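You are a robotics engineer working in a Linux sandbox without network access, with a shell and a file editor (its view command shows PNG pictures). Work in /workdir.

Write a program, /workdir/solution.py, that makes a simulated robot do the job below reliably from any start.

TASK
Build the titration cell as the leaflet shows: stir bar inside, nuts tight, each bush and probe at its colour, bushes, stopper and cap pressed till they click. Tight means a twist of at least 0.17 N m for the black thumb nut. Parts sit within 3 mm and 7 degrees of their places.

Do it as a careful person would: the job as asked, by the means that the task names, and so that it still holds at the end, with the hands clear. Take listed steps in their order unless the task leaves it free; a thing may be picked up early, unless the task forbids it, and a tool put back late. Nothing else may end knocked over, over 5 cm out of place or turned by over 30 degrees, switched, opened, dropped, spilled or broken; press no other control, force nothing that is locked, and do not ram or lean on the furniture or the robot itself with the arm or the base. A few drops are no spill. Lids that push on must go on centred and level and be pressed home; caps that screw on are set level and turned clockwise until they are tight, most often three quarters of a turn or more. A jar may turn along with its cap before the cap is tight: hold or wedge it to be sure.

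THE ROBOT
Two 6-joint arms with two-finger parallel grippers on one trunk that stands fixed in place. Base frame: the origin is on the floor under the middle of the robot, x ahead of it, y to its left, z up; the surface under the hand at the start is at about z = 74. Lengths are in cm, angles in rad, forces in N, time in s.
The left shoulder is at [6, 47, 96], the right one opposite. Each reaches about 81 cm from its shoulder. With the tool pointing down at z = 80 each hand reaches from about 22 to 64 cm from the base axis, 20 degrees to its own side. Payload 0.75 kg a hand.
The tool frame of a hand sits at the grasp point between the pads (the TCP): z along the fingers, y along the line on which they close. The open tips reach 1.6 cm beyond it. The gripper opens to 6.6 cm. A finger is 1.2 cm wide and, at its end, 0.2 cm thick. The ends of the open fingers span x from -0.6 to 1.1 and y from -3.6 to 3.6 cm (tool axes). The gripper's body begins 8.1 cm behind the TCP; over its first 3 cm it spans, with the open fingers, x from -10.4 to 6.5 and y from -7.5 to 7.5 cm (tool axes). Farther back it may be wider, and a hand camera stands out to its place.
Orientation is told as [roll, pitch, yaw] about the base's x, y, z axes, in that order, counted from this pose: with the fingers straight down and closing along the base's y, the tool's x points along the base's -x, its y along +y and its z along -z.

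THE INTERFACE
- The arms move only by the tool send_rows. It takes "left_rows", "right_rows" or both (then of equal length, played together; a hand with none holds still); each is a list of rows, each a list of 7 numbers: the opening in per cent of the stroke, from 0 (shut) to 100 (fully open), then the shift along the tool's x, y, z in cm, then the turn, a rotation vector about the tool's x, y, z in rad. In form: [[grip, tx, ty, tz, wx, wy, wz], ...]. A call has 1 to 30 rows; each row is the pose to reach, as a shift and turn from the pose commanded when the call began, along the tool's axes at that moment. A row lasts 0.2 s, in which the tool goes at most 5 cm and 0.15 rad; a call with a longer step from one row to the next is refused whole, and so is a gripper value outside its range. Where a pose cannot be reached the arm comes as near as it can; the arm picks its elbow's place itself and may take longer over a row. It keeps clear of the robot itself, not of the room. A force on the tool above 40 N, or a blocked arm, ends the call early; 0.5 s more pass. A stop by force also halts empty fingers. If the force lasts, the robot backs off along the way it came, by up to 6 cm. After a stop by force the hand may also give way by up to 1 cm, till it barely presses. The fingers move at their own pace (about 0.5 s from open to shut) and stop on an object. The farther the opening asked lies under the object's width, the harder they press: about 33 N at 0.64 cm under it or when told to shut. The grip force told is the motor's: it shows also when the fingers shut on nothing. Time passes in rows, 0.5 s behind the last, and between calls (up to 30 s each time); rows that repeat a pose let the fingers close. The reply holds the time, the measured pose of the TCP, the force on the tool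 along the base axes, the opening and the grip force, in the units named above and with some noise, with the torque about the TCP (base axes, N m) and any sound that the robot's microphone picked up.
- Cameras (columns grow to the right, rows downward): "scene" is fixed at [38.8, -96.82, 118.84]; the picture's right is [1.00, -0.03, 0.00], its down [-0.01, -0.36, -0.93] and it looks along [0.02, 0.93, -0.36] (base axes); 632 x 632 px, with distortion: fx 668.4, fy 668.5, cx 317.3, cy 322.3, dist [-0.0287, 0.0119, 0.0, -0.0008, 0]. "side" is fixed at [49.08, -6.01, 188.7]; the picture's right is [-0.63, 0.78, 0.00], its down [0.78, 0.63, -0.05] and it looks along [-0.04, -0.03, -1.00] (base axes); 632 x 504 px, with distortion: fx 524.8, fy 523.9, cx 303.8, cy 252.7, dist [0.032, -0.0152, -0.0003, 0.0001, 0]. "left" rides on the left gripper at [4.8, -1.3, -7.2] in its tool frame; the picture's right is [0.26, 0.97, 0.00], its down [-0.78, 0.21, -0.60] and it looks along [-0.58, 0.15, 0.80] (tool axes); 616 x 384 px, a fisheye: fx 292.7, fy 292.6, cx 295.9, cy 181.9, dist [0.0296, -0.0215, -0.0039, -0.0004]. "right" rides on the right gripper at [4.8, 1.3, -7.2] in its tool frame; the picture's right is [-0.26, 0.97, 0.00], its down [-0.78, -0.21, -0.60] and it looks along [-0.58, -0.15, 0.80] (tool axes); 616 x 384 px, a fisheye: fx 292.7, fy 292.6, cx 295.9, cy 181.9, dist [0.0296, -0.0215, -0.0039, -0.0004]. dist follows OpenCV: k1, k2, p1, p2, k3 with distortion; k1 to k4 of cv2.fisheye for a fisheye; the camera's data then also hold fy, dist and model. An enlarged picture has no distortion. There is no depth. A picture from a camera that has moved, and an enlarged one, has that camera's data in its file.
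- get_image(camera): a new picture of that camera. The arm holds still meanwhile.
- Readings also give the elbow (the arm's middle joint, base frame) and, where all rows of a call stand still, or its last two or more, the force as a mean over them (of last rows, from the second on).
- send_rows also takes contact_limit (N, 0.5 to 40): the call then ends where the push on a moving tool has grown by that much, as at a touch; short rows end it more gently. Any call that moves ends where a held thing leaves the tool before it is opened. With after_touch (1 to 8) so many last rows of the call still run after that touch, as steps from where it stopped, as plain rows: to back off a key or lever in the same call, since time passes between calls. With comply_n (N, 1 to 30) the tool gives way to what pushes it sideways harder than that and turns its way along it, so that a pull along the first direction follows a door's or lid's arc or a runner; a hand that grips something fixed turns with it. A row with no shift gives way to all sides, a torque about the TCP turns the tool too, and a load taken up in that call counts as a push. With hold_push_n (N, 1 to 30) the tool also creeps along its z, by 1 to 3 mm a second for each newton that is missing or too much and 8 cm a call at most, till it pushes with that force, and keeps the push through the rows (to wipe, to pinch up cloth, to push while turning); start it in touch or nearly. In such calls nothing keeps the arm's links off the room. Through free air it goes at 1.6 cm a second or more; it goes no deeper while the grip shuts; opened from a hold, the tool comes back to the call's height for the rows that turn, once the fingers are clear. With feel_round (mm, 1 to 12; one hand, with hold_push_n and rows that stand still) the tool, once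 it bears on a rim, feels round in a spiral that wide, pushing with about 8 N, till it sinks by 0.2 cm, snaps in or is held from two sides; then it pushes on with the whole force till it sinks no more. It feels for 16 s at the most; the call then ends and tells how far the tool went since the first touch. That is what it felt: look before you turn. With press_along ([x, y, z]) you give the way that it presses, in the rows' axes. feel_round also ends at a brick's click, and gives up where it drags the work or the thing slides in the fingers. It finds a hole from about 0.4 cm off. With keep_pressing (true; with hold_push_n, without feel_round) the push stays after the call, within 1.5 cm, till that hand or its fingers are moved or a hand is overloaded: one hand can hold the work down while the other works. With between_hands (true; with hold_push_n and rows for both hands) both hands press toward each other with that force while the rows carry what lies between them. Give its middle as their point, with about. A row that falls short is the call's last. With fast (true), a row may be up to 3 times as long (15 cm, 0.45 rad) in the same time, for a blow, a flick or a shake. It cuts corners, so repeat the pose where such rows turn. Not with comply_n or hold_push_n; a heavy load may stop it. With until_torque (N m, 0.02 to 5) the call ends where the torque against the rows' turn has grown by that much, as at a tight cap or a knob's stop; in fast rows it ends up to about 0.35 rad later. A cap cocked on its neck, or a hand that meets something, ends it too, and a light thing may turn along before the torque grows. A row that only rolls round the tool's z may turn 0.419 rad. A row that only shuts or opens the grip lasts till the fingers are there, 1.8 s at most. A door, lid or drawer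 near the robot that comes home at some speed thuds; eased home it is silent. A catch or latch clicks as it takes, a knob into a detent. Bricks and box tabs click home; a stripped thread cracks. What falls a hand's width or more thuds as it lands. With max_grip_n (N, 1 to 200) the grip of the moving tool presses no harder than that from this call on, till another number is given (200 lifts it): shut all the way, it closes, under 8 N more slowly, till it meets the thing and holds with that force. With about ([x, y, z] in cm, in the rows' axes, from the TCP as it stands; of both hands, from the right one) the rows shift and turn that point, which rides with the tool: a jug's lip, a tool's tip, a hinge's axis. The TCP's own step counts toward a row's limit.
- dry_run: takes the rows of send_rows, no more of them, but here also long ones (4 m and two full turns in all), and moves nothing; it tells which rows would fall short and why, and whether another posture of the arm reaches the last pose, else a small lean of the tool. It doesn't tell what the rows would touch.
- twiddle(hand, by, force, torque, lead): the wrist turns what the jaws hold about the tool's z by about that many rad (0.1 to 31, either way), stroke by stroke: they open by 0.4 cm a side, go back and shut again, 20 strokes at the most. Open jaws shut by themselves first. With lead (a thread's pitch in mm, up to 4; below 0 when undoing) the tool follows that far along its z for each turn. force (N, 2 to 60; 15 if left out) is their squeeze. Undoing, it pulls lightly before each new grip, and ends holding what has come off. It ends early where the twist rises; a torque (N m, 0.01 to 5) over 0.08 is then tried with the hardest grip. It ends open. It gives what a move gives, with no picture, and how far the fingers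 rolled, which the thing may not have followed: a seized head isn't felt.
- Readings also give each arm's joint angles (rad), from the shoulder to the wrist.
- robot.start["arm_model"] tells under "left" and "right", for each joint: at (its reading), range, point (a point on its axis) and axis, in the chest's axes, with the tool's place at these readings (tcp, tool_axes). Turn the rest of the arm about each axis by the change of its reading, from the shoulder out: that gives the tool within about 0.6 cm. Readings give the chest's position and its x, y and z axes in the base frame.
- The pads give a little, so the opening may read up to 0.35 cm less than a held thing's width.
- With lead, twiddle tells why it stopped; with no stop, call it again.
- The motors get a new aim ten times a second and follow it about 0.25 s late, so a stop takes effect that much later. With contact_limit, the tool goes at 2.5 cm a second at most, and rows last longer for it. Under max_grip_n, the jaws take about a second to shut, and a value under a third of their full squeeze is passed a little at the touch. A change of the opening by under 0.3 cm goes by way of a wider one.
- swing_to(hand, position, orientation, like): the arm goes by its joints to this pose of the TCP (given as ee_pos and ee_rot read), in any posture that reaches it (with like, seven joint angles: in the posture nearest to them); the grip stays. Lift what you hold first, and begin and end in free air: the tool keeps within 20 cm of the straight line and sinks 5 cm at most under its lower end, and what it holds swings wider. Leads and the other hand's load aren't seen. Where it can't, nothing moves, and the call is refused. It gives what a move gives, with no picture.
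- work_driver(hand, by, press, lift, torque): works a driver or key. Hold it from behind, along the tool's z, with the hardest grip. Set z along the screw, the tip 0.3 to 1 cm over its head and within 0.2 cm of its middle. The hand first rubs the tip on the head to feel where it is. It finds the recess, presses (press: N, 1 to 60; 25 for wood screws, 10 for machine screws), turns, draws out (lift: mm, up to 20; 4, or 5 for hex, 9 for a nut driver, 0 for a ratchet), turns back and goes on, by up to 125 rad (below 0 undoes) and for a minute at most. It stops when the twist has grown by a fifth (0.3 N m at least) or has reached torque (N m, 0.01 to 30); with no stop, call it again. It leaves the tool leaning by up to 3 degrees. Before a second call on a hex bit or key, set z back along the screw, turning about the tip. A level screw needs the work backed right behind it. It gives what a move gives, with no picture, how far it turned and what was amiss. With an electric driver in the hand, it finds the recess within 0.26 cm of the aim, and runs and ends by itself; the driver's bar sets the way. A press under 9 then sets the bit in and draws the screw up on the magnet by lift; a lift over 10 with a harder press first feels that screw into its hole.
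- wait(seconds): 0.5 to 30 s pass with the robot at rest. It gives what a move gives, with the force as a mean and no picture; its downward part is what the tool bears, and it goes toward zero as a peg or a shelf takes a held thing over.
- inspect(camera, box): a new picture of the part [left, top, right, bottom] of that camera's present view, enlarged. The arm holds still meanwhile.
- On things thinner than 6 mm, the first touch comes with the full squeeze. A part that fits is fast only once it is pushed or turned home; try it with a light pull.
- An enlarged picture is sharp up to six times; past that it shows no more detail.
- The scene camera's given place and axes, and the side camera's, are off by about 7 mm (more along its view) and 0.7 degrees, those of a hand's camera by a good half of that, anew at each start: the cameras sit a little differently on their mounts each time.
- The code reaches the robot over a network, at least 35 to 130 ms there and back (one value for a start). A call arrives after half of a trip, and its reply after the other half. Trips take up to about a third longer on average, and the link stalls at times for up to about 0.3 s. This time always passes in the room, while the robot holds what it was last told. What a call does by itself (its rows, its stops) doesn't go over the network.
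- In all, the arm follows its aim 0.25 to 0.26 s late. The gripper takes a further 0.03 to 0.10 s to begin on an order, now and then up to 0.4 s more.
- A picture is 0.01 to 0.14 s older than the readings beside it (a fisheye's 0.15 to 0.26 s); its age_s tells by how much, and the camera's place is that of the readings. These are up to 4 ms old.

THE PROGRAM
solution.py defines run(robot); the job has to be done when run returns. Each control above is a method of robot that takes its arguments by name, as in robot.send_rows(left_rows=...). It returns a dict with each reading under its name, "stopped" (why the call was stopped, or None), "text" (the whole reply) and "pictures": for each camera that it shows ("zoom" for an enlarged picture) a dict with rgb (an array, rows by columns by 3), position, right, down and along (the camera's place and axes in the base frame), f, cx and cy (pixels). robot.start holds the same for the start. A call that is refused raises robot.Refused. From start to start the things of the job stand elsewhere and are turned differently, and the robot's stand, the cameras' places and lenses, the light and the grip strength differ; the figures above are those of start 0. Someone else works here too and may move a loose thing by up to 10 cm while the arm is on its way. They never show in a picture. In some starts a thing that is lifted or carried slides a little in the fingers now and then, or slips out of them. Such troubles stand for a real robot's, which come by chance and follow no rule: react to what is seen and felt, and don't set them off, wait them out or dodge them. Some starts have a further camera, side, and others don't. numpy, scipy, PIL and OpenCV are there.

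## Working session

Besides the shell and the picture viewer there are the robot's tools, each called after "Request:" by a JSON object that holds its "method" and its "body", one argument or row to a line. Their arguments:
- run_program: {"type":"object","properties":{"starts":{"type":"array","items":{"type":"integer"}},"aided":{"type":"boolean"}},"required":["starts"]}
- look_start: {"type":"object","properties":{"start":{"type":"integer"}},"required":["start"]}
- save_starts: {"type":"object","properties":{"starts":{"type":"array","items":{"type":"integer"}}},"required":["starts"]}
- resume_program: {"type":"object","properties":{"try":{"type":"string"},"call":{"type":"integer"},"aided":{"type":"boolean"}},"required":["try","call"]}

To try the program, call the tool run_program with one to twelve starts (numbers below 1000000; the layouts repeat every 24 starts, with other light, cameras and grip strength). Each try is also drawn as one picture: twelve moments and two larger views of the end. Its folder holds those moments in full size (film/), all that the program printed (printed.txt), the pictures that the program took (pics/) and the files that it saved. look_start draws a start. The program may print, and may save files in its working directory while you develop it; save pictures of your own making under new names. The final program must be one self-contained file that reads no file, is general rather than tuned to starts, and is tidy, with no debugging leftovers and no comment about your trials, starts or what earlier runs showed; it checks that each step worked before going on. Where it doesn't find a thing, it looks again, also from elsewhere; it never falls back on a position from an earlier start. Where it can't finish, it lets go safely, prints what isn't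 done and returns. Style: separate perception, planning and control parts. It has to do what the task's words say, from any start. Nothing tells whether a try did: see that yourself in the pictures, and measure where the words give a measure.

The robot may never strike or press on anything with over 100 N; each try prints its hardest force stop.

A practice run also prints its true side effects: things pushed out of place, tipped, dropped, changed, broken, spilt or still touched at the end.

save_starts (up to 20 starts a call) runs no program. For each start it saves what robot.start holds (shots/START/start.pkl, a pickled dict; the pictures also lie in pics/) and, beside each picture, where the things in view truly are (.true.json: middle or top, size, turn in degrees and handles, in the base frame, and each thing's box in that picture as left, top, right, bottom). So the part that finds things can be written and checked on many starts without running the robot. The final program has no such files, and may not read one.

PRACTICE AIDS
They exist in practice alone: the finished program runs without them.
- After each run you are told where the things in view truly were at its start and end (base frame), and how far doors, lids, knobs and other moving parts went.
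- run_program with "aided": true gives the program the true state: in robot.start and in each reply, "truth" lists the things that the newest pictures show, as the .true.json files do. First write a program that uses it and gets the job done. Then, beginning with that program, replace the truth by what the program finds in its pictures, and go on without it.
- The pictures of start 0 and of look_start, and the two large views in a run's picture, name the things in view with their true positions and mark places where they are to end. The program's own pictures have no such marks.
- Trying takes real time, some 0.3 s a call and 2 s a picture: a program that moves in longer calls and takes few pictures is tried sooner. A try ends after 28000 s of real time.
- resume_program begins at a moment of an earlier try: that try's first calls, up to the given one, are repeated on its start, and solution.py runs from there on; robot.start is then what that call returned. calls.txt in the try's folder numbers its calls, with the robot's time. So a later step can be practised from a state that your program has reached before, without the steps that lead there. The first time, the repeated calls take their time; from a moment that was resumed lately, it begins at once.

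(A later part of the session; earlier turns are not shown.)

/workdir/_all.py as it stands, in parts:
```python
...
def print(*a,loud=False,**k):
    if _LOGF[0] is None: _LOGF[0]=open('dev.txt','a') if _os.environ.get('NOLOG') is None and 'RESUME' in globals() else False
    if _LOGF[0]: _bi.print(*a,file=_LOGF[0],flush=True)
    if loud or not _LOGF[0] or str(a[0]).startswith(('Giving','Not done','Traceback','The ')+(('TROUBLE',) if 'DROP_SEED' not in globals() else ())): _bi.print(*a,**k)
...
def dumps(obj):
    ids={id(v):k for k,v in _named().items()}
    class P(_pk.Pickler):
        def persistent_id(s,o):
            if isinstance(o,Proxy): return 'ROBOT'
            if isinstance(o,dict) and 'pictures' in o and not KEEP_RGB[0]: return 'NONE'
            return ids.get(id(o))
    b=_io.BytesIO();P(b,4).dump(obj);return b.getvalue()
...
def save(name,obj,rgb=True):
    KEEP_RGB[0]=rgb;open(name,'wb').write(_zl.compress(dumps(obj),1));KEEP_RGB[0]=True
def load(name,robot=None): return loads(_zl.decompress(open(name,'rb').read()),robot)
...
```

View /workdir/v/a.png

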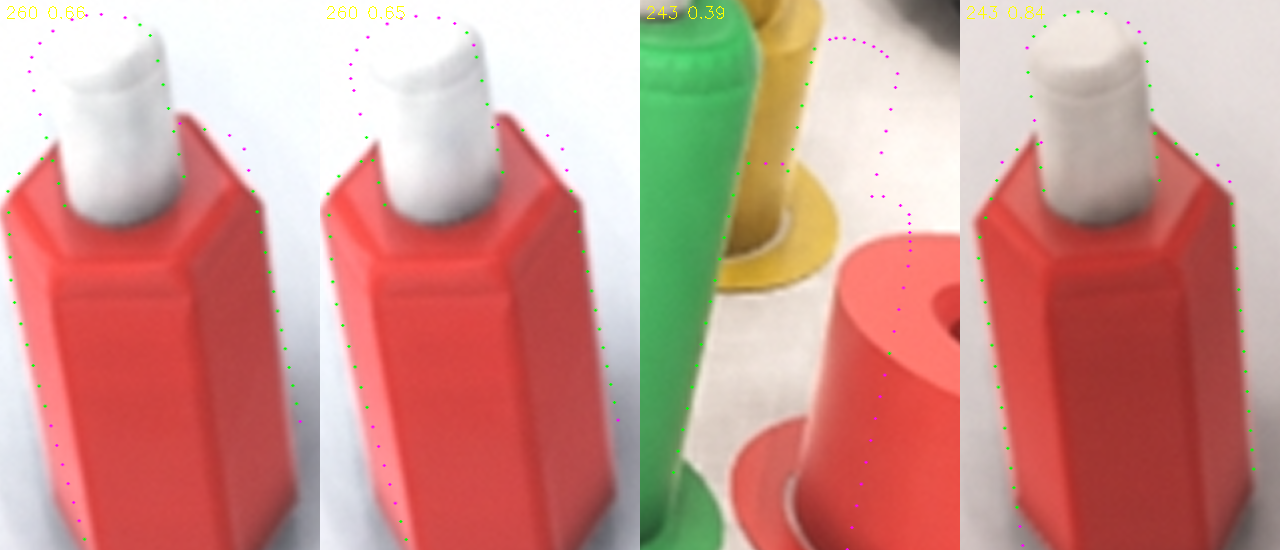

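```bash
cd /workdir; export OMP_NUM_THREADS=1; cat mk.py; cat x/full.py; cat hook.py | head -120; python3 mk.py x/full.py; wc -l solution.py
```

```text
import sys,glob
src='\n\n'.join(open(f).read() for f in sorted(glob.glob('/workdir/src/*.py')))
if len(sys.argv)>1:
    src+='\n\n'+open('/workdir/hook.py').read()+'\n'+open(sys.argv[1]).read()+'\nRESUME=%r\n'%((sys.argv[2],int(sys.argv[3])) if len(sys.argv)>2 else None,)
compile(src,'solution.py','exec');open('/workdir/solution.py','w').write(src)
VERBOSE={'grip','enter'}
def main(job):
    job.run()
# ---- development hook ----
import pickle as _pk, io as _io, time as _time, traceback as _tb, base64 as _b64, zlib as _zl, os as _os
np.set_printoptions(precision=2,suppress=True,linewidth=200)
import builtins as _bi
_LOGF=[None]
def print(*a,loud=False,**k):
    if _LOGF[0] is None: _LOGF[0]=open('dev.txt','a') if _os.environ.get('NOLOG') is None and 'RESUME' in globals() else False
    if _LOGF[0]: _bi.print(*a,file=_LOGF[0],flush=True)
    if loud or not _LOGF[0] or str(a[0]).startswith(('Giving','Not done','Traceback','The ')+(('TROUBLE',) if 'DROP_SEED' not in globals() else ())): _bi.print(*a,**k)
class Proxy:
    def __init__(s,robot,n=0):
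        s.robot,s.n,s.start,s.Refused,s.log,s.truth,s.job=robot,n,robot.start,robot.Refused,[],{},None
        s.keep(robot.start)
    def keep(s,r):
        t=r.get('truth') or []
        if isinstance(t,dict): t=t.get('things',t)
        if t: s.last_truth=t
    def __getattr__(s,name):
        f=getattr(s.robot,name)
        def call(**kw):
            t0=_time.time()
            try: r=f(**kw)
            except s.Refused as e:
                print('REFUSED',name,str(e)[:200]);s.log.append(dict(n=s.n,name=name,refused=str(e)));raise
            s.n+=1;s.keep(r)
            fr=_tb.extract_stack()[-6:-1]
            s.log.append(dict(n=s.n,name=name,kw=kw,r={k:v for k,v in r.items() if k!='pictures'},dt=_time.time()-t0,where=[x.name for x in fr],
                 before={a.side:(a.aim,a.reading,a.offsets,a.bias.p,a.bias.R) for a in s.job.arms} if s.job else None))
            if r.get('stopped'): print('  STOP',s.n,name,str(r['stopped'])[:90])
            if r.get('heard'): print('  HEARD',s.n,r['heard'],name,[x.name for x in fr][-4:])
            if 'short' in r['text']: print('  TEXT',s.n,[l[:200] for l in r['text'].split('\n') if 'short' in l])
            return r
        return call
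def _named():
    d={}
    for k,v in globals().items():
        if isinstance(v,(type,Kind,Shape)) and getattr(v,'__module__',None) in (Pose.__module__,): d[k]=v
        if k in('BUSHES','PROBES'): d.update({f'{k}.{c}':x for c,x in v.items()})
    d.update({k+'.shape':v.shape for k,v in list(d.items()) if isinstance(v,Kind)})
    d['BENCH']=BENCH
    d.update({f'F.{w/10}':finger_shape(round(w/10,1)) for w in range(0,68)})
    return d
def dumps(obj):
    ids={id(v):k for k,v in _named().items()}
    class P(_pk.Pickler):
        def persistent_id(s,o):
            if isinstance(o,Proxy): return 'ROBOT'
            if isinstance(o,dict) and 'pictures' in o and not KEEP_RGB[0]: return 'NONE'
            return ids.get(id(o))
    b=_io.BytesIO();P(b,4).dump(obj);return b.getvalue()
def loads(b,robot=None):
    d=_named();d['ROBOT']=robot;d['NONE']=None
    class U(_pk.Unpickler):
        def persistent_load(s,k): return d[k]
    return U(_io.BytesIO(b)).load()
def _view_state(v):
    d={k:x for k,x in v.__dict__.items() if k not in('masks','blurs')};d['blurs']={}
    if not KEEP_RGB[0]: d['rgb']=None
    return d
def _view_copy(v):
    c=View.__new__(View);c.__dict__.update(v.__dict__);return c
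View.__copy__=_view_copy
KEEP_RGB=[True];View.__getstate__=_view_state
def save(name,obj,rgb=True):
    KEEP_RGB[0]=rgb;open(name,'wb').write(_zl.compress(dumps(obj),1));KEEP_RGB[0]=True
def load(name,robot=None): return loads(_zl.decompress(open(name,'rb').read()),robot)
def snap(job,tag=''):
    save(f'state_{job.robot.n:04d}.bin',job,rgb=False);print(f'[{job.robot.n}] t={_time.time()-T0:.0f} cpu={_time.process_time():.0f}',tag)
T0=_time.time()
def run(robot):
    if RESUME:
        px=Proxy(robot,RESUME[1]);job=load(globals().get('STATE') or f'/workdir/runs/{RESUME[0]}/state_{RESUME[1]:04d}.bin',px)
    else:
        px=Proxy(robot);job=Job(px)
    px.job=job
    job.robot=px
    if not hasattr(job,'link'): job.link=Link(px)
    job.link.robot=px;job.link.arms=job.arms
    for o in (job.sight,*job.arms): o.link=job.link
    try: main(job)
    except Exception: print(_tb.format_exc()[-1500:],loud=True)
    finally: _pk.dump(px.log,open('log.pkl','wb'));print('end',px.n,'t=%.0f'%(_time.time()-T0),_time.strftime('%H:%M:%S',_time.gmtime(T0)),loud=True)
VERBOSE=set(); SHOTS=[0]
def debug(tag,*a):
    if tag in('spot','gauge','check'):
        name,share,views,bodies,covers=a;SHOTS[0]+=1;ims=[]
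        print(f'  {tag}#{SHOTS[0]}',name,np.round(share,2))
        if PICS:
            for v in views:
                im=np.ascontiguousarray(v.rgb).copy()
                for b in bodies:
                    e=Edges(v,b,covers)
                    for p,w in zip(e.pixels,e.hits() if len(e) else []): cv2.circle(im,(int(round(p[0]*16)),int(round(p[1]*16))),12,(0,255,0) if w else (255,0,255),-1,cv2.LINE_AA,4)
                ims.append(np.pad(im[::-1,::-1],((0,616-im.shape[0]),(0,0),(0,0))))
            cv2.imwrite(f'dbg_{SHOTS[0]:03d}.jpg',np.hstack(ims)[:,:,::-1],[1,92])
    elif tag=='say': print(*a)
    elif tag=='gauging':
        if SAVE_GAUGE: save(f'gauge_{SHOTS[0]+1:03d}.bin',(a[0].link.robot.n,*a),rgb=False)
    elif tag=='snap': snap(*a)
    elif tag=='st': st(*a)
    elif tag=='twist':
        job,arm,nut,idle,first=a;t=[x for x in getattr(job.robot,'last_truth',[]) if 'nut' in x['name'] and abs(x['centre'][1]-nut.home.p[1])<2 and x['centre'][2]>80]
        if first: GLOBAL['tw']=[]
        else:
            GLOBAL['tw'].append('%d@%s'%(100*(arm.torque[2]-GLOBAL['idle']),int(t[0]['yaw']) if t else ''))
            if _tb.extract_stack()[-2].line.endswith('False)'): print('  tw',' '.join(GLOBAL['tw']),t[0]['centre'][2] if t else '')
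        GLOBAL['idle']=idle
    elif tag=='explored': a[0].views=a[1];save('explore.bin',a[0]);a[0].views=None
    elif tag=='finding':
        print('  finding',a[1].name,a[3][:2]);a[0].views=a[2];a[0].sought=a[1],a[3];save(f'find_{a[0].robot.n:04d}.bin',a[0]);a[0].views=None
    elif tag=='matches':
        GLOBAL.setdefault('matches',[]).append(a);del GLOBAL['matches'][:-40]
        m=[(round(m.likelihood,2),*m.body.middle.round(1).tolist()) for m in sorted(a[1],key=lambda m:-m.likelihood) if m.likelihood>0.35]
        if m and not GLOBAL.get('quiet'): print('    match',a[0].name,*['%.2f@%.1f,%.1f,%.1f'%x for x in m[:3]])
    elif tag=='enter' and tag in VERBOSE: st(*a,'  enter')
    elif tag in VERBOSE: print('  ',tag,*[np.array2string(np.array(x)*(1e3 if tag=='settle' and k==2 else 1),precision=3 if k<2 else 0,suppress_small=True) for k,x in enumerate(a)])
PICS=True;SAVE_GAUGE=True
GLOBAL={}
def st(job,arm,tag=''): print(tag,'h %.2f'%arm.height,(arm.tool@arm.hold).twist_to(arm.load.home_for(arm.tool@arm.hold))[[0,1,3,4,5]]*[1,1,57,57,57],'F',np.array(job.robot.log[-1]['r'][arm.side+'_ft_force']),'T',arm.torque,'w',arm.width)
def upgrade(job):
2722 solution.py
```

```bash
cd /workdir; cat src/f_planning.py
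```

```text
# ======================================================================================
# Planning: where to look from, how to hold a part and which way to carry it
# ======================================================================================

# Heights over the table at which the hand may travel, each with the gap that it must keep there.
TRAVEL_LEVELS = [*((level, 2.5) for level in (4, 7, 10, 13, 15.5, 18, 20.5, 24)), (28, 1.0)]
HOVER = 3.5                 # how far over a part on the table the hand waits
PICK_PLAY, NARROW_PLAY, RELEASE_PLAY = 1.8, 1.1, 0.8    # how far the fingers open beyond a part
LEG_COST = 2.7
STROKE_STEP = 0.12          # rad between the tool poses that turn a nut
SPINS = rot_z(np.arange(24) * np.pi / 12)


def gap_between(moving, fixed, most):
    return min(most, *(a.gap_to(b, most) for a in moving for b in fixed))


def clearance(moving, fixed, most):
    """The least gap between two lists of bodies, or of the first above the table."""
    return min(gap_between(moving, fixed, most), *(body.bottom - TABLE for body in moving))


def excess(value, limit):
    return np.maximum(value - limit, 0.0)


def pinch(lean, heading, at, floor):
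    """The tool pose with the pads over a point and the fingertips just at a floor."""
    R = leaning(lean, heading)
    lowest = (at_height(FINGER_TIP, FINGERTIP[2]) @ R[2]).min()
    return Pose([*(at - R @ PAD)[:2], floor - lowest], R)


@lru_cache(maxsize=None)
def grasps(kind):
    """Tool poses in a part's frame; spinning them about its axis gives all the ways to hold it."""
    leans, (low, high) = np.radians([0, 10, 20, 28, 35, 42, 48, 54, 62, 70]), kind.band
    floors = [] if kind is BAR else np.arange(low, max(high - 1.2, low + 0.1), 0.7)
    found = [pinch(lean, 0.0, ORIGIN, floor) for lean in leans for floor in floors]
    if "lying" in kind.rests:
        rest = kind.rests["lying"]
        found += [rest.inverse() @ pinch(lean, heading, rest(kind.mark), 0.15)
                  for lean in leans[:7] for heading in (0.0, np.pi)]
    if "overturned" in kind.rests:
        floor = kind.length - high + 0.3
        found += [kind.rests["overturned"].inverse() @ pinch(lean, 0.0, ORIGIN, floor)
                  for lean in leans[2:8]]
    return found


def strain(q):
    """How ill postures suit fine work: near a limit, stretched, or with the wrist in line."""
    bend = q[..., 2] - ELBOW_STRAIGHT
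    cost = ((excess(0.9, bend) / 0.25) ** 2 + 3.0 * excess(0.35, np.abs(q[..., 4]))
            + 0.2 * q[..., 3] ** 2 + 0.1 * q[..., 5] ** 2)
    feasible = (bend > 0.3) & ((q > JOINT_LOW + 0.12) & (q < JOINT_HIGH - 0.12)).all(-1)
    return np.where(feasible, cost, np.inf)


class Place:
    """A pose of a part, with the cost of each way to hold it there: by arm, grasp and spin.

    The part comes or goes straight up by rise. Costs grow as ways are checked for room.
    """

    def __init__(self, planner, part, pose, rise, is_last=False, extra=0.0):
        self.planner, self.part, self.pose, self.rise = planner, part, pose, rise
        self.is_last, self.plays = is_last, {}
        ways = grasps(part.kind)
        self.R = pose.R @ SPINS @ np.array([way.R for way in ways])[:, None]
        self.p = pose(np.einsum("sij,gj->gsi", SPINS, [way.p for way in ways]))
        self.cost = np.full((len(planner.arms), *self.p.shape[:2]), np.inf)
        level = (np.abs(self.R[..., 2, 1]) < 0.1) & (self.R[..., 2, 2] < -0.25)
        p, R = self.p[level], self.R[level]
        hand = planner.hand_cost(p, R) + extra
        for cost, arm in zip(self.cost, planner.arms):
            low = arm.linkage.solve(p, R)
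            high = arm.linkage.solve(p + UP * rise, R, low)
            flips = np.where(low[:, 4] * high[:, 4] > 0, (low[:, 3] - high[:, 3]) ** 2, np.inf)
            cost[level] = hand + flips + (strain(low) + strain(high)) / 2

    def tool(self, way):
        return Pose(self.p[way[1:]], self.R[way[1:]])

    def crowding(self, way, play):
        """What the things nearby cost a way, with the fingers wider than the part by a play."""
        arm, part = self.planner.arms[way[0]], self.part
        fixed, gaps = self.planner.obstacles(arm, part, idle=True), []
        for height in (0.0, *np.linspace(0.35, self.rise, 7)):
            tool = self.tool(way).raised(height)
            fingers, *rest = arm.linkage.bodies(arm.linkage.solve(tool.p, tool.R),
                                                part.kind.width + play, arm.side)
            near = clearance([fingers], fixed, 0.5)
            far = clearance(rest, [*fixed, part.at(self.pose)], 2.5)
            if near < 0.05 or far < 0.6:
                return np.inf
            gaps.append((near, far))
        near, far = np.min(gaps[1:], 0)
        risk = 4.0 * (0.5 - near)
        if not self.is_last:
            risk += 6.0 * (0.5 - near) + 60.0 * excess(0.3, near)
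        return risk + 0.6 * (2.5 - far) - 0.2

    def check(self, way):
        """Chooses the fingers' play for a way and adds its crowding; True if done before."""
        if way in self.plays:
            return True
        play = RELEASE_PLAY if self.is_last else PICK_PLAY
        cost = self.crowding(way, play)
        if cost > 1.0 and not self.is_last:
            cost, play = min((cost, play), (self.crowding(way, NARROW_PLAY) + 1.0, NARROW_PLAY))
        self.cost[way] += cost
        self.plays[way] = play
        return False


class Leg:
    """The cheapest way to carry a part from one place to another in one hold."""

    def __init__(self, start, end):
        self.start, self.end = start, end
        sides = start.part.kind.sides or len(SPINS)
        a, b = (place.cost.reshape(*place.cost.shape[:2], sides, -1) for place in (start, end))
        total = a.min(2) + b.min(2)
        arm, grasp, turn = map(int, np.unravel_index(total.argmin(), total.shape))
        self.ways = [(arm, grasp, int(side[arm, grasp, :, turn].argmin()) * total.shape[2] + turn)
                     for side in (a, b)]
        self.cost, self.arm = total[arm, grasp, turn] + LEG_COST, start.planner.arms[arm]

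    def check(self):
        return self.start.check(self.ways[0]) and self.end.check(self.ways[1])

    @property
    def pick(self):
        return self.start.tool(self.ways[0])

    @property
    def opening(self):
        return self.start.part.kind.width + self.start.plays[self.ways[0]]

    @property
    def hold(self):
        """The part's pose in the tool's frame."""
        return self.pick.inverse() @ self.start.pose

    @property
    def goal(self):
        """The part's pose at the end."""
        return self.end.tool(self.ways[1]) @ self.hold


def ranked(routes):
    """The legs of the open ones among some routes, each a list of places, the cheapest first."""
    heap = [(0.0, k) for k in range(len(routes))]
    while heap:
        known, k = heapq.heappop(heap)
        legs = [Leg(a, b) for a, b in zip(routes[k], routes[k][1:])]
        cost = sum(leg.cost for leg in legs)
        if cost < np.inf:
            if cost <= known + 1e-9 and all(leg.check() for leg in legs):
                yield legs
            else:
                heapq.heappush(heap, (cost, k))


def cheapest(routes):
    return next(ranked(routes), [])


class Planner:
    """Chooses postures and ways for the arms from what is known of the world."""

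    def __init__(self, arms, world):
        self.arms, self.world = arms, world

    def viewing(self, arm, target, distance, slant, lean, swerve=0.0):
        """Joint angles from which the camera sees a target, slanting from straight down."""
        heading = bearing(target - arm.linkage.shoulder) + swerve
        R = leaning(lean, heading)
        eye = target - distance * leaning(slant, heading)[:, 2]
        tool = arm.linkage.within_reach(Pose(eye - R @ arm.mount.p, R))
        return arm.linkage.solve(tool.p, tool.R)

    def watching(self, arm):
        """The posture in which an idle arm looks on."""
        return self.viewing(arm, self.world.cell.pose.p + UP * 12.0, 35.0, 1.15, 0.95)

    def aside(self, arm):
        """A posture on the arm's own side, out of the other one's way."""
        target = np.array([36.0, 0.8 * arm.linkage.shoulder[1], TABLE])
        return self.viewing(arm, target, 38.0, 0.35, 0.1)

    def overview(self, arm):
        """A posture from which the middle of the table shows."""
        return self.viewing(arm, np.array([50.0, 0.0, TABLE]), 48.0, 0.7, 0.6)

    def tour(self, arm):
        """Postures from which to see the cell from all round, and the arm's half of the table."""
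        cell, side = self.world.cell.pose.p, np.sign(arm.linkage.shoulder[1])
        near = [(34, 0.8, 0.5, 0.0), (27, 0.55, 0.25, 0.55), (27, 0.95, 0.7, 0.55),
                (24, 0.95, 0.7, 0.0), (27, 0.95, 0.7, -0.55), (27, 0.55, 0.25, -0.55)]
        far = [(6, 27), (-12, 31), (-12, 12)]
        return ([self.viewing(arm, cell + UP * 6.0, distance, slant, lean, swerve * side)
                 for distance, slant, lean, swerve in near]
                + [self.viewing(arm, cell + [x, y * side, 0], 33.0, 0.35, 0.1) for x, y in far])

    def round_trip(self, arm, place):
        """Postures from which to see what lies around a place on the table."""
        return [self.viewing(arm, place, distance, slant, slant - 0.3, swerve)
                for distance, slant, swerve in ((30, 0.3, 0.0), (29, 0.6, 0.6), (29, 0.6, -0.6))]

    def haunts(self, part):
        """The places on the table round which to look for a part, the likeliest first."""
        places = list(self.world.cell.pose.p + at_height(
            [[-12, 22], [3, 22], [-15, -3], [-12, -27], [5, -27]], 0.0))
        if part.last_seen is None:
            return places
        places.sort(key=lambda place: flat_distance(place, part.last_seen))
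        return [np.array([*part.last_seen[:2], TABLE]), *places]

    def in_order(self, parts):
        """The parts of a step, with the seats farthest from the rack's arm first."""
        shoulder = self.arms[1].linkage.shoulder
        return sorted(parts, key=lambda part: -flat_distance(part.home.p, shoulder))

    def obstacles(self, arm, load=None, idle=False):
        """What an arm must keep clear of; with idle, the other arm is taken to be looking on."""
        other = arm.other
        bodies = (other.linkage.bodies(self.watching(other), STROKE, other.side) if idle
                  else other.bodies())
        return [body for body in (*self.world.bodies, *bodies, BENCH) if body is not load]

    def hand_cost(self, p, R):
        """What tool poses cost for their lean, for lying low and for nearing the leaflet."""
        corners = p[:, None] + np.einsum("nij,cj->nci", R, PALM.hull.corners)
        height = corners[..., 2] - TABLE
        limit = np.maximum(self.world.cell.pose.p[0] + LEAFLET, p[:, :1] + 1.0)
        behind = (corners[..., 0] - 0.3 * height - limit).max(1)
        cost = (1.5 * (np.arccos(np.minimum(-R[:, 2, 2], 1.0)) - 0.5) ** 2
                + 0.3 * excess(3.0, height.min(1)) + excess(behind, 0.0))
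        return np.where((height.min(1) > 0.6) & (behind < 3.0), cost, np.inf)

    def goals(self, part):
        """The places that count as a part's own: for the bar, any low over the vessel's floor."""
        if part.kind is not BAR:
            return [Place(self, part, part.home, part.kind.entry + 1.2, is_last=True)]
        goals = []
        ways = grid((0.8, 1.5, 2.2), (0.0, 0.35, 0.7), np.arange(0.3, 4.5, 0.6))
        for arm, (ahead, slope, fall) in itertools.product(self.arms, ways):
            heading = rot_z(bearing(part.home.p - arm.linkage.shoulder))
            pose = (Pose(part.home.p, heading) @ Pose([ahead, 0, 0], rot_y(np.pi / 2 + slope))
                    @ Pose(-BAR.mark))
            pose = pose.raised(part.home.p[2] + fall - part.at(pose).bottom)
            goals.append(Place(self, part, pose, POST_TOP - VESSEL_FLOOR, is_last=True,
                               extra=fall + slope + 0.3 * ahead))
        return goals

    def in_place(self, part):
        """The leg by which a part that has come to be in its seat is taken there and pressed."""
        return next(iter(cheapest([[goal] * 2 for goal in self.goals(part)[:1]])), None)

    def relays(self, part, rests):
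        """Free places on the table where a part may be set down and taken anew, by spot."""
        kind, ground = part.kind, self.world.ground
        others = np.vstack([body.pose(body.shape.skin[::4]) for body in self.world.bodies
                            if body is not part]) * [1, 1, 0] + UP * (TABLE + 0.5)
        hull, room, spots = kind.shape.hull, (1.5 if kind is LID else 3.5), []
        rested = [Pose(R=rot_z(part.pose.yaw + turn * np.pi / 6)) @ kind.rests[rest]
                  for rest in rests
                  for turn in range(12 if kind.sides == 1 or rest == "lying" else 1)]
        for at in [part.pose.p[:2], *(ground.middle[:2] + grid(span(20, 5), span(45, 5)))]:
            near = others[np.linalg.norm(others[:, :2] - at, axis=1) < hull.radius * 2 + room]
            poses = [pose.shifted([*at, TABLE]) for pose in rested]
            spots.append([Place(self, part, pose, HOVER) for pose in poses
                          if ground.distance(pose(hull.corners)).max() < 1.0
                          and hull.distance(pose.inverse()(near)).min(initial=room) >= room])
        return spots

    def route(self, part):
        """The legs by which a part gets to its own place."""
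        kind = part.kind
        racked = "racked" in kind.rests and part.pose.tilt < 0.5
        start = Place(self, part, part.pose, kind.entry + 0.8 if racked else HOVER)
        for tool in part.tried:
            start.cost[:, (start.R * tool.R).sum((-1, -2)) > 2.85] += 3.0
        goals = self.goals(part)
        routes = [[start, goal] for goal in goals]
        legs = cheapest(routes)
        if racked or legs and legs[0].cost < 2 * LEG_COST - 0.5:
            return legs
        goals = [leg.end for leg, in itertools.islice(ranked([[goal] * 2 for goal in goals]), 12)]
        upright = kind.stands and part.pose.tilt < 2.0
        spots = self.relays(part, ["upright" if upright else "lying"])
        legs = cheapest(routes + [[start, relay, goal]
                                  for spot in spots for relay in spot for goal in goals])
        if legs:
            return legs
        spots = self.relays(part, [rest for rest in kind.rests if rest in ("upright", "lying")])
        return cheapest([[start, first, second, goal] for spot in spots for goal in goals[:1]
                         for first, second in itertools.permutations(spot, 2)])

    def arc(self, arm, nut, lean, limit):
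        """The tool poses, clockwise, in which an arm can hold a nut with a lean, up to a cost."""
        at, tools = nut.home.p, []
        ahead = bearing(at - arm.linkage.shoulder)
        for sense in (1, -1):
            tools.reverse()
            q = arm.linkage.solve(at, leaning(lean, ahead))
            for turn in np.arange(sense < 0, 14) * STROKE_STEP * sense:
                tool = pinch(lean, ahead + turn, at, at[2] + NUT.band[0])
                before, q = q, arm.linkage.solve(tool.p + UP * 0.6, tool.R, q)
                if (strain(q) + self.hand_cost(tool.p[None], tool.R[None])[0] > limit
                        or abs(q[4]) < 0.25 or turn and np.abs(q - before).max() > 0.3):
                    break
                tools.append(tool)
        return tools

    def stroke(self, nut):
        """The arm that can turn a nut farthest in one go, and its tool poses for that."""
        for limit in (1.3, 2.5, 4.0, 7.0):
            arcs = [(np.cos(lean), arm, self.arc(arm, nut, lean, limit))
                    for arm in self.arms for lean in np.radians(np.arange(5, 56, 5))]
            _, arm, tools = max(arcs, key=lambda arc: arc[0] * len(arc[2]))
            if len(tools) > 8:
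                break
        return arm, tools

    def swings(self, arm, goal):
        """Pairs of postures over the arm's own and over a goal, with a clear swing between."""
        def moving(q):
            bodies = arm.linkage.bodies(q, max(arm.width, arm.opening), arm.side)
            return bodies + ([arm.load.at(bodies[0].pose @ arm.hold)] if arm.load else [])

        def lifted(q, level):
            height = max(0.0, TABLE + level - min(body.bottom for body in moving(q)))
            tool = arm.linkage.within_reach(arm.linkage.tool(q).raised(height))
            return arm.linkage.solve(tool.p, tool.R, q) if height else q

        def passes_other(a, b, gap):
            return all(gap_between(moving(q), other, 1.0) > gap
                       for q in arm.linkage.straight_way(a, b))

        fixed, other = self.obstacles(arm, arm.load), arm.other.bodies()
        least = gap_between(moving(arm.q), other, 0.6) - 0.1
        for level, gap in TRAVEL_LEVELS:
            a, b = lifted(arm.q, level), lifted(goal, level)
            way = np.linspace(a, b, int(np.abs(b - a) @ [25, 25, 15, 5, 5, 3]) + 3)
            if (all(clearance(moving(q), fixed, gap) >= gap for q in way)
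                    and passes_other(arm.q, a, least) and passes_other(b, goal, 0.5)):
                yield a, b
```

Request:
{"method": "run_program", "body": {
  "starts": [243],
  "aided": true
}}

```text
start 243: the program ran to its end; ended at 1337 s after 820 calls; force stops 0; side effects: none; picture: runs/039_start243/film.png
truly, at the start (base frame, cm): long stir bar middle [35.5, 12.1, 74.5], turned -63.0 degrees; cell lid middle [58.5, 22.4, 75.5], turned 88.0 degrees; blue electrode middle [58.5, -29.4, 79.8], turned -104.0 degrees; yellow temperature probe middle [54.2, -25.8, 79.4], turned -104.0 degrees; red dosing tip middle [53.0, -30.7, 79.6], turned -104.0 degrees; green gas frit middle [59.7, -24.6, 79.4], turned -104.0 degrees; orange drying tube middle [57.3, -34.3, 81.3], turned -104.0 degrees; black thumb nut middle [31.1, 27.0, 74.7], turned -28.0 degrees; black thumb nut middle [42.7, 14.4, 74.7], turned 5.0 degrees; blue port bush middle [27.9, 19.8, 75.1], turned 143.0 degrees; yellow port bush middle [40.8, 22.0, 75.1], turned -114.0 degrees; red port bush middle [50.2, -17.6, 75.1], turned -95.0 degrees; green port bush middle [45.0, -24.6, 75.1], turned -111.0 degrees; orange port bush middle [44.2, 8.3, 75.1], turned -143.0 degrees; orange drying tube cap middle [40.4, -39.4, 74.6], turned 82.0 degrees; purple stopper middle [35.6, -9.1, 75.5], turned -100.0 degrees
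truly, at the end (base frame, cm): long stir bar middle [48.4, -5.1, 78.3], turned -136.0 degrees; cell lid middle [48.1, -5.0, 85.5], turned -90.0 degrees; blue electrode middle [51.4, -4.9, 85.2], turned -77.0 degrees; yellow temperature probe middle [49.1, -8.1, 84.8], turned -93.0 degrees; red dosing tip middle [45.4, -6.9, 85.0], turned -69.0 degrees; green gas frit middle [45.4, -3.0, 84.8], turned -80.0 degrees; orange drying tube middle [49.1, -1.8, 86.7], turned -77.0 degrees; black thumb nut middle [49.4, -12.8, 85.7], turned -99.0 degrees; black thumb nut middle [49.4, 2.8, 85.7], turned -79.0 degrees; blue port bush middle [51.4, -5.0, 85.1], turned -142.0 degrees; yellow port bush middle [49.1, -8.1, 85.1], turned -138.0 degrees; red port bush middle [45.4, -6.9, 85.1], turned -139.0 degrees; green port bush middle [45.4, -3.0, 85.1], turned -128.0 degrees; orange port bush middle [49.1, -1.8, 85.1], turned -128.0 degrees; orange drying tube cap middle [49.1, -1.8, 90.3], turned 121.0 degrees; purple stopper middle [48.1, -4.9, 87.1], turned -101.0 degrees
end 815 t=1272 05:00:05
```

```bash
cd /workdir; export OMP_NUM_THREADS=1; cp bak/solution_final_037.py solution.py; grep -n "spot#\|TROUBLE\|leg red" runs/039_start243/dev.txt | tail -24; echo; echo "all red-probe spot shares in dev runs:"; grep -h "spot#.*red probe" runs/03[0-9]_*/dev.txt | awk '{print $NF}' | sort -n | tr '\n' ' '; echo; echo "all spot shares below 0.8 by part:"; grep -H "spot#" runs/03[3-9]_*/dev.txt | awk '{s=$NF; if (s<0.8) print}' | sed 's|runs/||; s|/dev.txt:||' | awk '{printf "%s | ", $0}' | cut -c1-5000
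```

```text
20:  spot#1 stir bar 0.98
23:  spot#2 stir bar 1.0
29:  spot#3 lid 0.98
32:  spot#4 lid 0.99
43:  spot#7 left thumb nut 0.92
53:  spot#10 right thumb nut 0.91
56:  spot#11 right thumb nut 0.87
82:  spot#19 orange bush 0.88
93:  spot#22 blue bush 0.86
107:  spot#25 green bush 0.88
118:  spot#28 yellow bush 0.97
130:leg red bush [('right', 48, np.float64(3.6))]
131:  spot#31 red bush 0.87
142:  spot#34 stopper 1.0
154:  spot#37 orange probe 0.96
166:  spot#40 blue probe 0.93
180:  spot#43 green probe 1.0
194:  spot#46 yellow probe 1.0
207:leg red probe [('right', 28, np.float64(2.4))]
208:  spot#49 red probe 0.9
209:leg red probe [('right', 28, np.float64(2.3))]
210:  spot#50 red probe 0.92
223:  spot#53 cap 0.97

all red-probe spot shares in dev runs:
0.65 0.7 0.73 0.73 0.76 0.78 0.79 0.81 0.83 0.89 0.9 0.9 0.9 0.92 0.92 0.92 0.93 0.94 0.94 0.94 0.94 0.94 0.94 0.94 0.94 0.95 0.95 0.95 0.97 0.97 0.97 0.98 0.98 0.98 0.98 0.98 0.98 0.98 0.98 0.98 0.98 0.98 0.98 0.98 1.0 1.0 1.0 1.0 1.0 1.0 1.0 
all spot shares below 0.8 by part:
035_start26  spot#13 right thumb nut 0.0 | 035_start28  spot#1 stir bar 0.78 | 035_start28  spot#7 left thumb nut 0.79 | 035_start29  spot#1 stir bar 0.56 | 035_start29  spot#2 stir bar 0.55 | 035_start29  spot#3 stir bar 0.56 | 035_start29  spot#4 stir bar 0.55 | 035_start29  spot#5 stir bar 0.55 | 035_start29  spot#6 stir bar 0.67 | 035_start29  spot#32 red bush 0.29 | 035_start29  spot#33 red bush 0.26 | 035_start32  spot#1 stir bar 0.69 | 035_start32  spot#2 stir bar 0.66 | 035_start32  spot#31 red bush 0.38 | 035_start32  spot#32 red bush 0.33 | 035_start34  spot#1 stir bar 0.62 | 035_start34  spot#2 stir bar 0.58 | 035_start34  spot#3 stir bar 0.53 | 035_start34  spot#5 stir bar 0.61 | 035_start34  spot#52 cap 0.78 | 035_start34  spot#53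 cap 0.7 | 035_start39  spot#1 stir bar 0.64 | 035_start39  spot#9 right thumb nut 0.79 | 035_start39  spot#34 orange probe 0.08 | 035_start43  spot#1 stir bar 0.73 | 035_start43  spot#26 red bush 0.31 | 035_start43  spot#27 red bush 0.32 | 035_start44  spot#3 stir bar 0.61 | 035_start44  spot#4 stir bar 0.58 | 035_start44  spot#5 stir bar 0.66 | 035_start44  spot#6 stir bar 0.62 | 035_start44  spot#7 stir bar 0.53 | 035_start44  spot#8 stir bar 0.66 | 035_start44  spot#9 stir bar 0.64 | 035_start44  spot#56 red probe 0.65 | 035_start44  spot#57 red probe 0.73 | 035_start44  spot#63 cap 0.0 | 035_start44  spot#64 cap 0.75 | 035_start44  spot#65 cap 0.0 | 035_start45  spot#2 stir bar 0.58 | 035_start45  spot#3 stir bar 0.5 | 035_start45  spot#4 stir bar 0.7 | 035_start45  spot#13 right thumb nut 0.0 | 035_start45  spot#49 red probe 0.76 | 035_start45  spot#50 red probe 0.79 | 035_start47  spot#1 stir bar 0.64 | 035_start47  spot#3 stir bar 0.64 | 035_start47  spot#4 stir bar 0.56 | 035_start47  spot#6 stir bar 0.58 | 035_start47  spot#7 stir bar 0.52 | 035_start47  spot#19 orange bush 0.43 | 035_start47  spot#20 orange bush 0.37 | 
```

View /workdir/start0/pics/000_side.png

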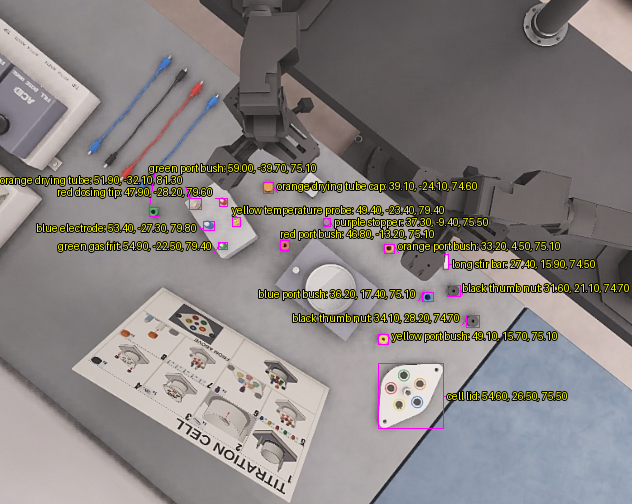

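```bash
cd /workdir; ls shots | head -30; ls shots/0 shots/0/pics 2>/dev/null; python3 - <<'E'
import json,glob
f=sorted(glob.glob('/workdir/shots/*/pics/*scene.true.json'))[0]
d=json.load(open(f));print(f)
t=d if isinstance(d,list) else d.get('things',d)
if isinstance(d,dict): print({k:(v if k!='things' else '...') for k,v in d.items()})
for x in t:
    print(json.dumps(x)[:330])
E
ls v | head -50
```

```text
0
1
10
100
1001
11
12
13
14
15
16
17
18
19
2
20
21
22
23
24
25
3
4
48
5
5002
6
7
77
77777
shots/0:
pics
start.pkl

shots/0/pics:
000_left.json
000_left.png
000_left.true.json
000_right.json
000_right.png
000_right.true.json
000_scene.json
000_scene.png
000_scene.true.json
000_side.json
000_side.png
000_side.true.json
/workdir/shots/0/pics/000_scene.true.json
{'time_s': 0.0, 'things': '...'}
{"name": "long stir bar", "centre": [27.4, 15.9, 74.5], "size": [3.4, 0.9, 0.9], "yaw": 41.0, "tilt": 0, "foot_top_z": [74.0, 74.9], "box": [237, 317, 254, 326]}
{"name": "cell lid", "centre": [54.6, 26.5, 75.5], "size": [18.2, 10.8, 3.0], "yaw": -7.0, "tilt": 0, "foot_top_z": [74.0, 77.0], "box": [342, 286, 434, 312]}
{"name": "blue electrode", "centre": [53.4, -27.3, 79.8], "size": [1.5, 1.5, 10.4], "yaw": -107.0, "tilt": 0, "foot_top_z": [74.6, 85.0], "box": [427, 368, 441, 404]}
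{"name": "yellow temperature probe", "centre": [49.4, -23.4, 79.4], "size": [1.4, 1.4, 9.6], "yaw": -107.0, "tilt": 0, "foot_top_z": [74.6, 84.2], "box": [390, 361, 401, 389]}
{"name": "red dosing tip", "centre": [47.9, -28.2, 79.6], "size": [1.4, 1.4, 9.2], "yaw": -107.0, "tilt": 0, "foot_top_z": [75.0, 84.2], "box": [381, 378, 394, 408]}
{"name": "green gas frit", "centre": [54.9, -22.5, 79.4], "size": [1.4, 1.4, 9.6], "yaw": -107.0, "tilt": 0, "foot_top_z": [74.6, 84.2], "box": [433, 357, 445, 385]}
{"name": "orange drying tube", "centre": [51.9, -32.1, 81.3], "size": [1.6, 1.6, 7.4], "yaw": -107.0, "tilt": 0, "foot_top_z": [77.6, 85.0], "box": [420, 385, 437, 425]}
{"name": "black thumb nut", "centre": [34.1, 28.2, 74.7], "size": [2.5, 2.5, 1.5], "yaw": -102.0, "tilt": 0, "foot_top_z": [74.0, 75.5], "box": [278, 291, 290, 302]}
{"name": "black thumb nut", "centre": [31.6, 21.1, 74.7], "size": [2.5, 2.5, 1.5], "yaw": 143.0, "tilt": 0, "foot_top_z": [74.0, 75.5], "box": [263, 303, 276, 315]}
{"name": "blue port bush", "centre": [36.2, 17.4, 75.1], "size": [2.0, 1.9, 2.2], "yaw": -122.0, "tilt": 0, "foot_top_z": [74.0, 76.2], "box": [288, 307, 299, 321]}
{"name": "yellow port bush", "centre": [49.1, 15.7, 75.1], "size": [2.0, 1.9, 2.2], "yaw": -141.0, "tilt": 0, "foot_top_z": [74.0, 76.2], "box": [359, 309, 368, 317]}
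{"name": "red port bush", "centre": [46.8, -13.2, 75.1], "size": [2.0, 1.9, 2.2], "yaw": 161.0, "tilt": 0, "foot_top_z": [74.0, 76.2], "box": [359, 380, 373, 400]}
{"name": "green port bush", "centre": [59.0, -39.7, 75.1], "size": [2.0, 1.9, 2.2], "yaw": -51.0, "tilt": 0, "foot_top_z": [74.0, 76.2], "box": [493, 490, 514, 517]}
{"name": "orange port bush", "centre": [33.2, 4.5, 75.1], "size": [2.0, 1.9, 2.2], "yaw": -75.0, "tilt": 0, "foot_top_z": [74.0, 76.2], "box": [269, 334, 280, 350]}
{"name": "orange drying tube cap", "centre": [39.1, -24.1, 74.6], "size": [2.2, 2.2, 1.3], "yaw": 71.0, "tilt": 0, "foot_top_z": [74.0, 75.3], "box": [304, 425, 321, 443]}
{"name": "purple stopper", "centre": [37.3, -9.4, 75.5], "size": [1.6, 1.6, 3.0], "yaw": 72.0, "tilt": 0, "foot_top_z": [74.0, 77.0], "box": [293, 365, 304, 387]}
009_start0.bin
009_start1.bin
009_start15.bin
009_start18.bin
009_start2.bin
009_start22.bin
a.png
b.png
c0.png
c1.png
c2.png
c5.png
m_left0.png
m_left1.png
m_right0.png
m_right1.png
m_scene0.png
m_scene1.png
m_side0.png
m_side1.png
r0.txt
r1.txt
t30.pkl
top0.png
top1.png
```

```bash
cd /workdir; export OMP_NUM_THREADS=1; cat > t93.py <<'E'
# the bar's true way from release to the end
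import pickle,sys,glob,numpy as np
np.set_printoptions(precision=2,suppress=True,linewidth=220)
for run in sorted(glob.glob('runs/03[3-9]_*/log.pkl')):
    L=pickle.load(open(run,'rb'));out=[];last=None
    for e in L:
        t=e.get('r',{}).get('truth')
        if not t: continue
        if isinstance(t,dict): t=t.get('things',t)
        b=[x for x in t if 'stir bar' in x['name']]
        if b and b[0]['centre'][2]>77:
            s=(tuple(b[0]['centre']),b[0]['yaw'],b[0]['tilt'])
            if s!=last: out.append(f"{e['n']}:{s[0]} y{s[1]:.0f} t{s[2]}");last=s
    rel=[e for e in L if 'r' in e and 'release' in e['where'] and 'set_down' in e['where']]
    side=lambda e:'left' if 'left_rows' in e['kw'] else 'right'
    print(run[5:-8],' | '.join(out[:5]))
E
python3 t93.py | cut -c1-260
```

```text
033_start32 
034_start32 
035_start26 68:(41.5, -7.5, 78.2) y-51 t0 | 69:(35.6, -11.4, 78.4) y-82 t2 | 70:(35.7, -11.5, 78.0) y-82 t2 | 83:(36.0, -11.4, 78.2) y-82 t0 | 84:(36.1, -11.4, 90.0) y-83 t0
035_start28 71:(47.2, 10.3, 78.1) y144 t0 | 72:(47.3, 10.1, 81.6) y143 t1 | 73:(37.0, -7.8, 81.5) y109 t0 | 74:(37.1, -7.6, 77.9) y109 t0 | 93:(37.0, -7.8, 77.9) y111 t0
035_start29 192:(48.3, 20.9, 77.7) y-45 t1 | 193:(48.5, 20.8, 84.6) y-44 t1 | 194:(48.6, 20.9, 87.4) y-44 t1 | 195:(48.7, 20.7, 90.1) y-44 t1 | 196:(48.7, 20.7, 92.5) y-44 t1
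035_start32 71:(28.9, -7.3, 78.0) y-46 t0 | 108:(28.9, -7.3, 78.0) y-45 t1 | 109:(28.8, -7.3, 90.2) y-44 t1 | 110:(48.8, -9.4, 90.4) y-140 t19 | 111:(48.4, -9.6, 85.6) y-139 t20
035_start34 117:(34.0, -5.4, 78.2) y-117 t1 | 118:(34.0, -5.4, 81.8) y-117 t1 | 119:(30.9, -5.4, 81.5) y-82 t1 | 120:(30.9, -5.2, 77.7) y-82 t1 | 148:(31.0, -5.6, 77.9) y-82 t0
035_start39 86:(29.9, 24.2, 77.9) y-107 t0 | 87:(29.8, 24.1, 90.1) y-107 t1 | 88:(48.5, 9.3, 90.4) y139 t20 | 89:(48.4, 9.3, 85.7) y139 t20 | 90:(49.0, 8.9, 78.3) y-41 t180
035_start43 67:(31.4, -9.2, 78.2) y-96 t0 | 68:(31.4, -9.3, 87.6) y-96 t0 | 69:(48.6, -9.6, 87.4) y-138 t0 | 70:(48.6, -9.5, 85.3) y-138 t0 | 71:(48.6, -9.5, 79.1) y-139 t0
035_start44 67:(42.3, 1.3, 78.1) y-66 t0 | 88:(42.6, 0.7, 78.2) y-66 t0 | 89:(33.8, 2.3, 78.5) y-100 t1 | 90:(33.8, 2.3, 77.8) y-100 t0
035_start45 69:(37.1, 15.1, 78.0) y-174 t1 | 128:(37.2, 15.0, 78.1) y-173 t2 | 129:(37.2, 14.9, 81.6) y-173 t2 | 130:(31.1, 0.8, 81.5) y-103 t3 | 131:(31.0, 0.9, 77.9) y-103 t3
035_start47 85:(28.2, 23.0, 78.1) y69 t0 | 86:(28.2, 23.0, 78.6) y69 t0 | 139:(28.4, 23.0, 78.1) y69 t0 | 140:(28.4, 22.9, 78.6) y69 t0 | 141:(34.1, 18.9, 78.6) y-171 t1
036_start29 200:(48.6, 20.7, 102.6) y-44 t1 | 201:(45.8, 16.7, 102.6) y-50 t1 | 202:(48.6, 20.8, 102.6) y-45 t1 | 203:(48.1, 18.4, 104.2) y-50 t6 | 204:(48.4, 20.8, 102.3) y-45 t1
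039_start243 66:(35.6, 12.1, 77.9) y-63 t1 | 67:(35.6, 12.0, 77.9) y-63 t0 | 68:(35.6, 12.0, 78.0) y-63 t0 | 69:(35.6, 12.0, 78.5) y-63 t0 | 70:(35.8, 11.8, 78.7) y-115 t1
```

```bash
cd /workdir; export OMP_NUM_THREADS=1; ls *.png v/*.png 2>/dev/null | head -40; ls runs | head -20; ls runs/038_start254/pics | sort -n | grep png | sed -n 1,60p | tr '\n' ' '
```

```text
v/a.png
v/b.png
v/c0.png
v/c1.png
v/c2.png
v/c5.png
v/m_left0.png
v/m_left1.png
v/m_right0.png
v/m_right1.png
v/m_scene0.png
v/m_scene1.png
v/m_side0.png
v/m_side1.png
v/top0.png
v/top1.png
003_start4
004_start0
006_start0
006_start1
006_start2
006_start5
007_start0
007_start5
008_start0
009_start0
009_start1
009_start15
009_start18
009_start2
009_start22
010_start2
011_start2
012_start2
013_start2
014_start2
000_left.png 000_right.png 000_scene.png 000_side.png 001_scene.png 008_left.png 011_left.png 015_left.png 018_left.png 022_left.png 025_left.png 028_left.png 032_left.png 035_left.png 041_right.png 045_right.png 048_right.png 052_right.png 055_right.png 059_right.png 062_right.png 066_right.png 069_right.png 074_zoom.png 093_right.png 096_right.png 100_right.png 107_zoom.png 130_zoom.png 150_zoom.png 151_zoom.png 170_zoom.png 171_zoom.png 180_zoom.png 188_left.png 191_left.png 195_left.png 201_zoom.png 209_zoom.png 210_zoom.png 223_zoom.png 225_zoom.png 232_zoom.png 251_zoom.png 252_zoom.png 266_zoom.png 267_zoom.png 272_zoom.png 273_zoom.png 342_zoom.png 343_zoom.png 563_zoom.png 564_zoom.png 569_zoom.png 570_zoom.png 644_zoom.png 645_zoom.png 651_zoom.png 659_zoom.png 660_zoom.png 
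```

```bash
cd /workdir; export OMP_NUM_THREADS=1; cat > t93.py <<'E'
# the bar's true way from release to the end
import pickle,sys,glob,numpy as np
np.set_printoptions(precision=2,suppress=True,linewidth=220)
for run in sorted(glob.glob('runs/0[23][0-9]_*/log.pkl'))[-32:]:
    L=pickle.load(open(run,'rb'));out=[];last=None;cell=None
    for e in L:
        t=e.get('r',{}).get('truth')
        if not t: continue
        if isinstance(t,dict): t=t.get('things',t)
        b=[x for x in t if 'stir bar' in x['name']]
        l=[x for x in t if 'lid' in x['name'] and abs(x['centre'][2]-85.5)<0.15]
        if l: cell=np.round(np.array(l[0]['centre'][:2]))
        if b:
            s=(tuple(b[0]['centre']),b[0]['yaw'],b[0]['tilt'])
            if s!=last: out.append((e['n'],e['where'][-3:-1],*s));last=s
    if cell is None: continue
    o=[x for x in out if np.linalg.norm(x[2][:2]-cell)<4 and x[2][2]<84]
    print(run[5:-8],' | '.join(f"{n}:{w[0][:7]} {np.array(c[:2])-cell} z{c[2]} y{y:.0f} t{t}" for n,w,c,y,t in o[:5]))
E
python3 t93.py | cut -c1-300
python3 - <<'E'
from PIL import Image
a=Image.open('/workdir/runs/038_start254/pics/171_zoom.png').rotate(180);print(a.size)
a.crop((250,20,616,260)).resize((1281,840),Image.LANCZOS).save('/workdir/v/a.png')
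E
```

```text
031_start20 99:track [0.5 0.3] z81.0 y-138 t0 | 100:press [0.4 0.2] z80.7 y-138 t0 | 101:open_to [0.4 0.2] z78.3 y-138 t0
031_start21 101:track [ 0.4 -0.5] z80.9 y132 t2 | 102:press [ 0.2 -0.5] z80.6 y132 t2 | 103:open_to [ 0.1 -0.4] z78.3 y135 t0
031_start23 74:track [ 0.2 -0.4] z79.0 y-52 t0 | 75:press [0.  0.1] z78.4 y-52 t2 | 76:open_to [0.  0.1] z78.3 y-52 t0
031_start4 91:track [1.1 0.9] z80.3 y42 t0 | 92:press [0.9 0.6] z79.8 y43 t0 | 93:open_to [0.9 0.6] z78.3 y42 t0
031_start5 92:track [ 0.5 -0.4] z81.2 y138 t0 | 93:press [ 0.4 -0.4] z81.0 y138 t0 | 94:open_to [ 0.4 -0.4] z78.3 y138 t0
032_start30 70:track [0.6 0.6] z79.1 y-138 t0 | 71:press [0.5 0.4] z78.9 y-138 t0 | 72:open_to [0.5 0.4] z78.3 y-138 t0
032_start31 71:track [0.6 0.5] z79.5 y-131 t1 | 72:press [0.4 0.2] z78.9 y-131 t2 | 73:open_to [0.2 0.5] z78.3 y-131 t0
032_start33 75:track [0.5 0.3] z80.9 y-136 t0 | 76:press [0.4 0.2] z80.5 y-135 t1 | 77:open_to [0.4 0.3] z78.3 y-143 t0
032_start35 78:track [0.5 0.3] z79.2 y-138 t0 | 79:press [0.3 0.1] z78.8 y-138 t1 | 80:open_to [0.3 0.1] z78.3 y-139 t0
032_start36 71:track [ 0.5 -0.7] z80.8 y-45 t1 | 72:press [ 0.4 -0.6] z80.4 y-44 t1 | 73:open_to [ 0.5 -0.5] z78.3 y-51 t0
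032_start37 90:track [0.6 0.5] z80.9 y-131 t0 | 91:press [0.4 0.2] z80.3 y-131 t1 | 92:open_to [ 1.  -0.4] z78.3 y-115 t90
032_start38 71:track [0.6 0.5] z79.6 y-141 t0 | 72:press [0.4 0.2] z79.1 y-141 t1 | 73:open_to [0.4 0.2] z78.3 y-141 t0
032_start40 79:track [0.3 0.1] z79.3 y-142 t21 | 80:press [0.2 0. ] z79.0 y-142 t21 | 81:open_to [-0.3 -0.1] z78.3 y-152 t0
032_start41 101:track [0.5 0.5] z80.2 y45 t0 | 102:press [0.4 0.4] z79.8 y46 t1 | 103:open_to [0.4 0.3] z78.3 y38 t0
032_start42 70:track [0.7 0.6] z79.1 y-135 t0 | 71:press [0.5 0.3] z78.8 y-134 t1 | 72:open_to [0.5 0.3] z78.3 y-138 t0
032_start46 88:track [0.6 0.4] z80.8 y-132 t0 | 89:press [0.4 0.2] z80.4 y-132 t1 | 90:open_to [0.4 0. ] z78.3 y-163 t90
035_start26 87:track [0.8 0.6] z80.9 y-139 t0 | 88:press [0.6 0.5] z80.5 y-139 t0 | 89:open_to [0.6 0.5] z78.3 y-139 t0
035_start28 97:track [0.9 0.8] z80.2 y43 t1 | 98:press [0.6 0.5] z79.4 y43 t0 | 99:open_to [0.6 0.5] z78.3 y43 t0
035_start29 
035_start32 112:track [0.5 0.4] z79.6 y-139 t20 | 113:press [0.1 0.2] z79.2 y-140 t21 | 114:open_to [-0.1  0. ] z78.3 y-140 t0
035_start34 152:track [0.5 0.5] z79.5 y-140 t20 | 153:press [0.2 0.3] z79.2 y-140 t21 | 154:open_to [0.  0.1] z78.3 y-140 t0
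035_start39 90:send [ 1.  -1.1] z78.3 y-41 t180
035_start43 71:track [0.6 0.5] z79.1 y-139 t0 | 72:press [0.3 0.3] z78.7 y-139 t1 | 73:open_to [0.4 0.2] z78.3 y-144 t0
035_start44 
035_start45 153:track [0.6 0.4] z80.8 y-132 t0 | 154:press [0.4 0.2] z80.3 y-131 t1 | 155:open_to [0.5 0.3] z78.3 y-131 t0
035_start47 194:track [ 0.5 -0.4] z80.7 y128 t21 | 195:press [ 0.3 -0.3] z80.4 y128 t21 | 196:open_to [0.  0.1] z78.3 y129 t0
039_start243 100:track [0.6 0.2] z79.6 y-136 t20 | 101:press [0.5 0. ] z79.4 y-136 t21 | 102:open_to [ 0.4 -0.1] z78.3 y-136 t0
(616, 616)
```

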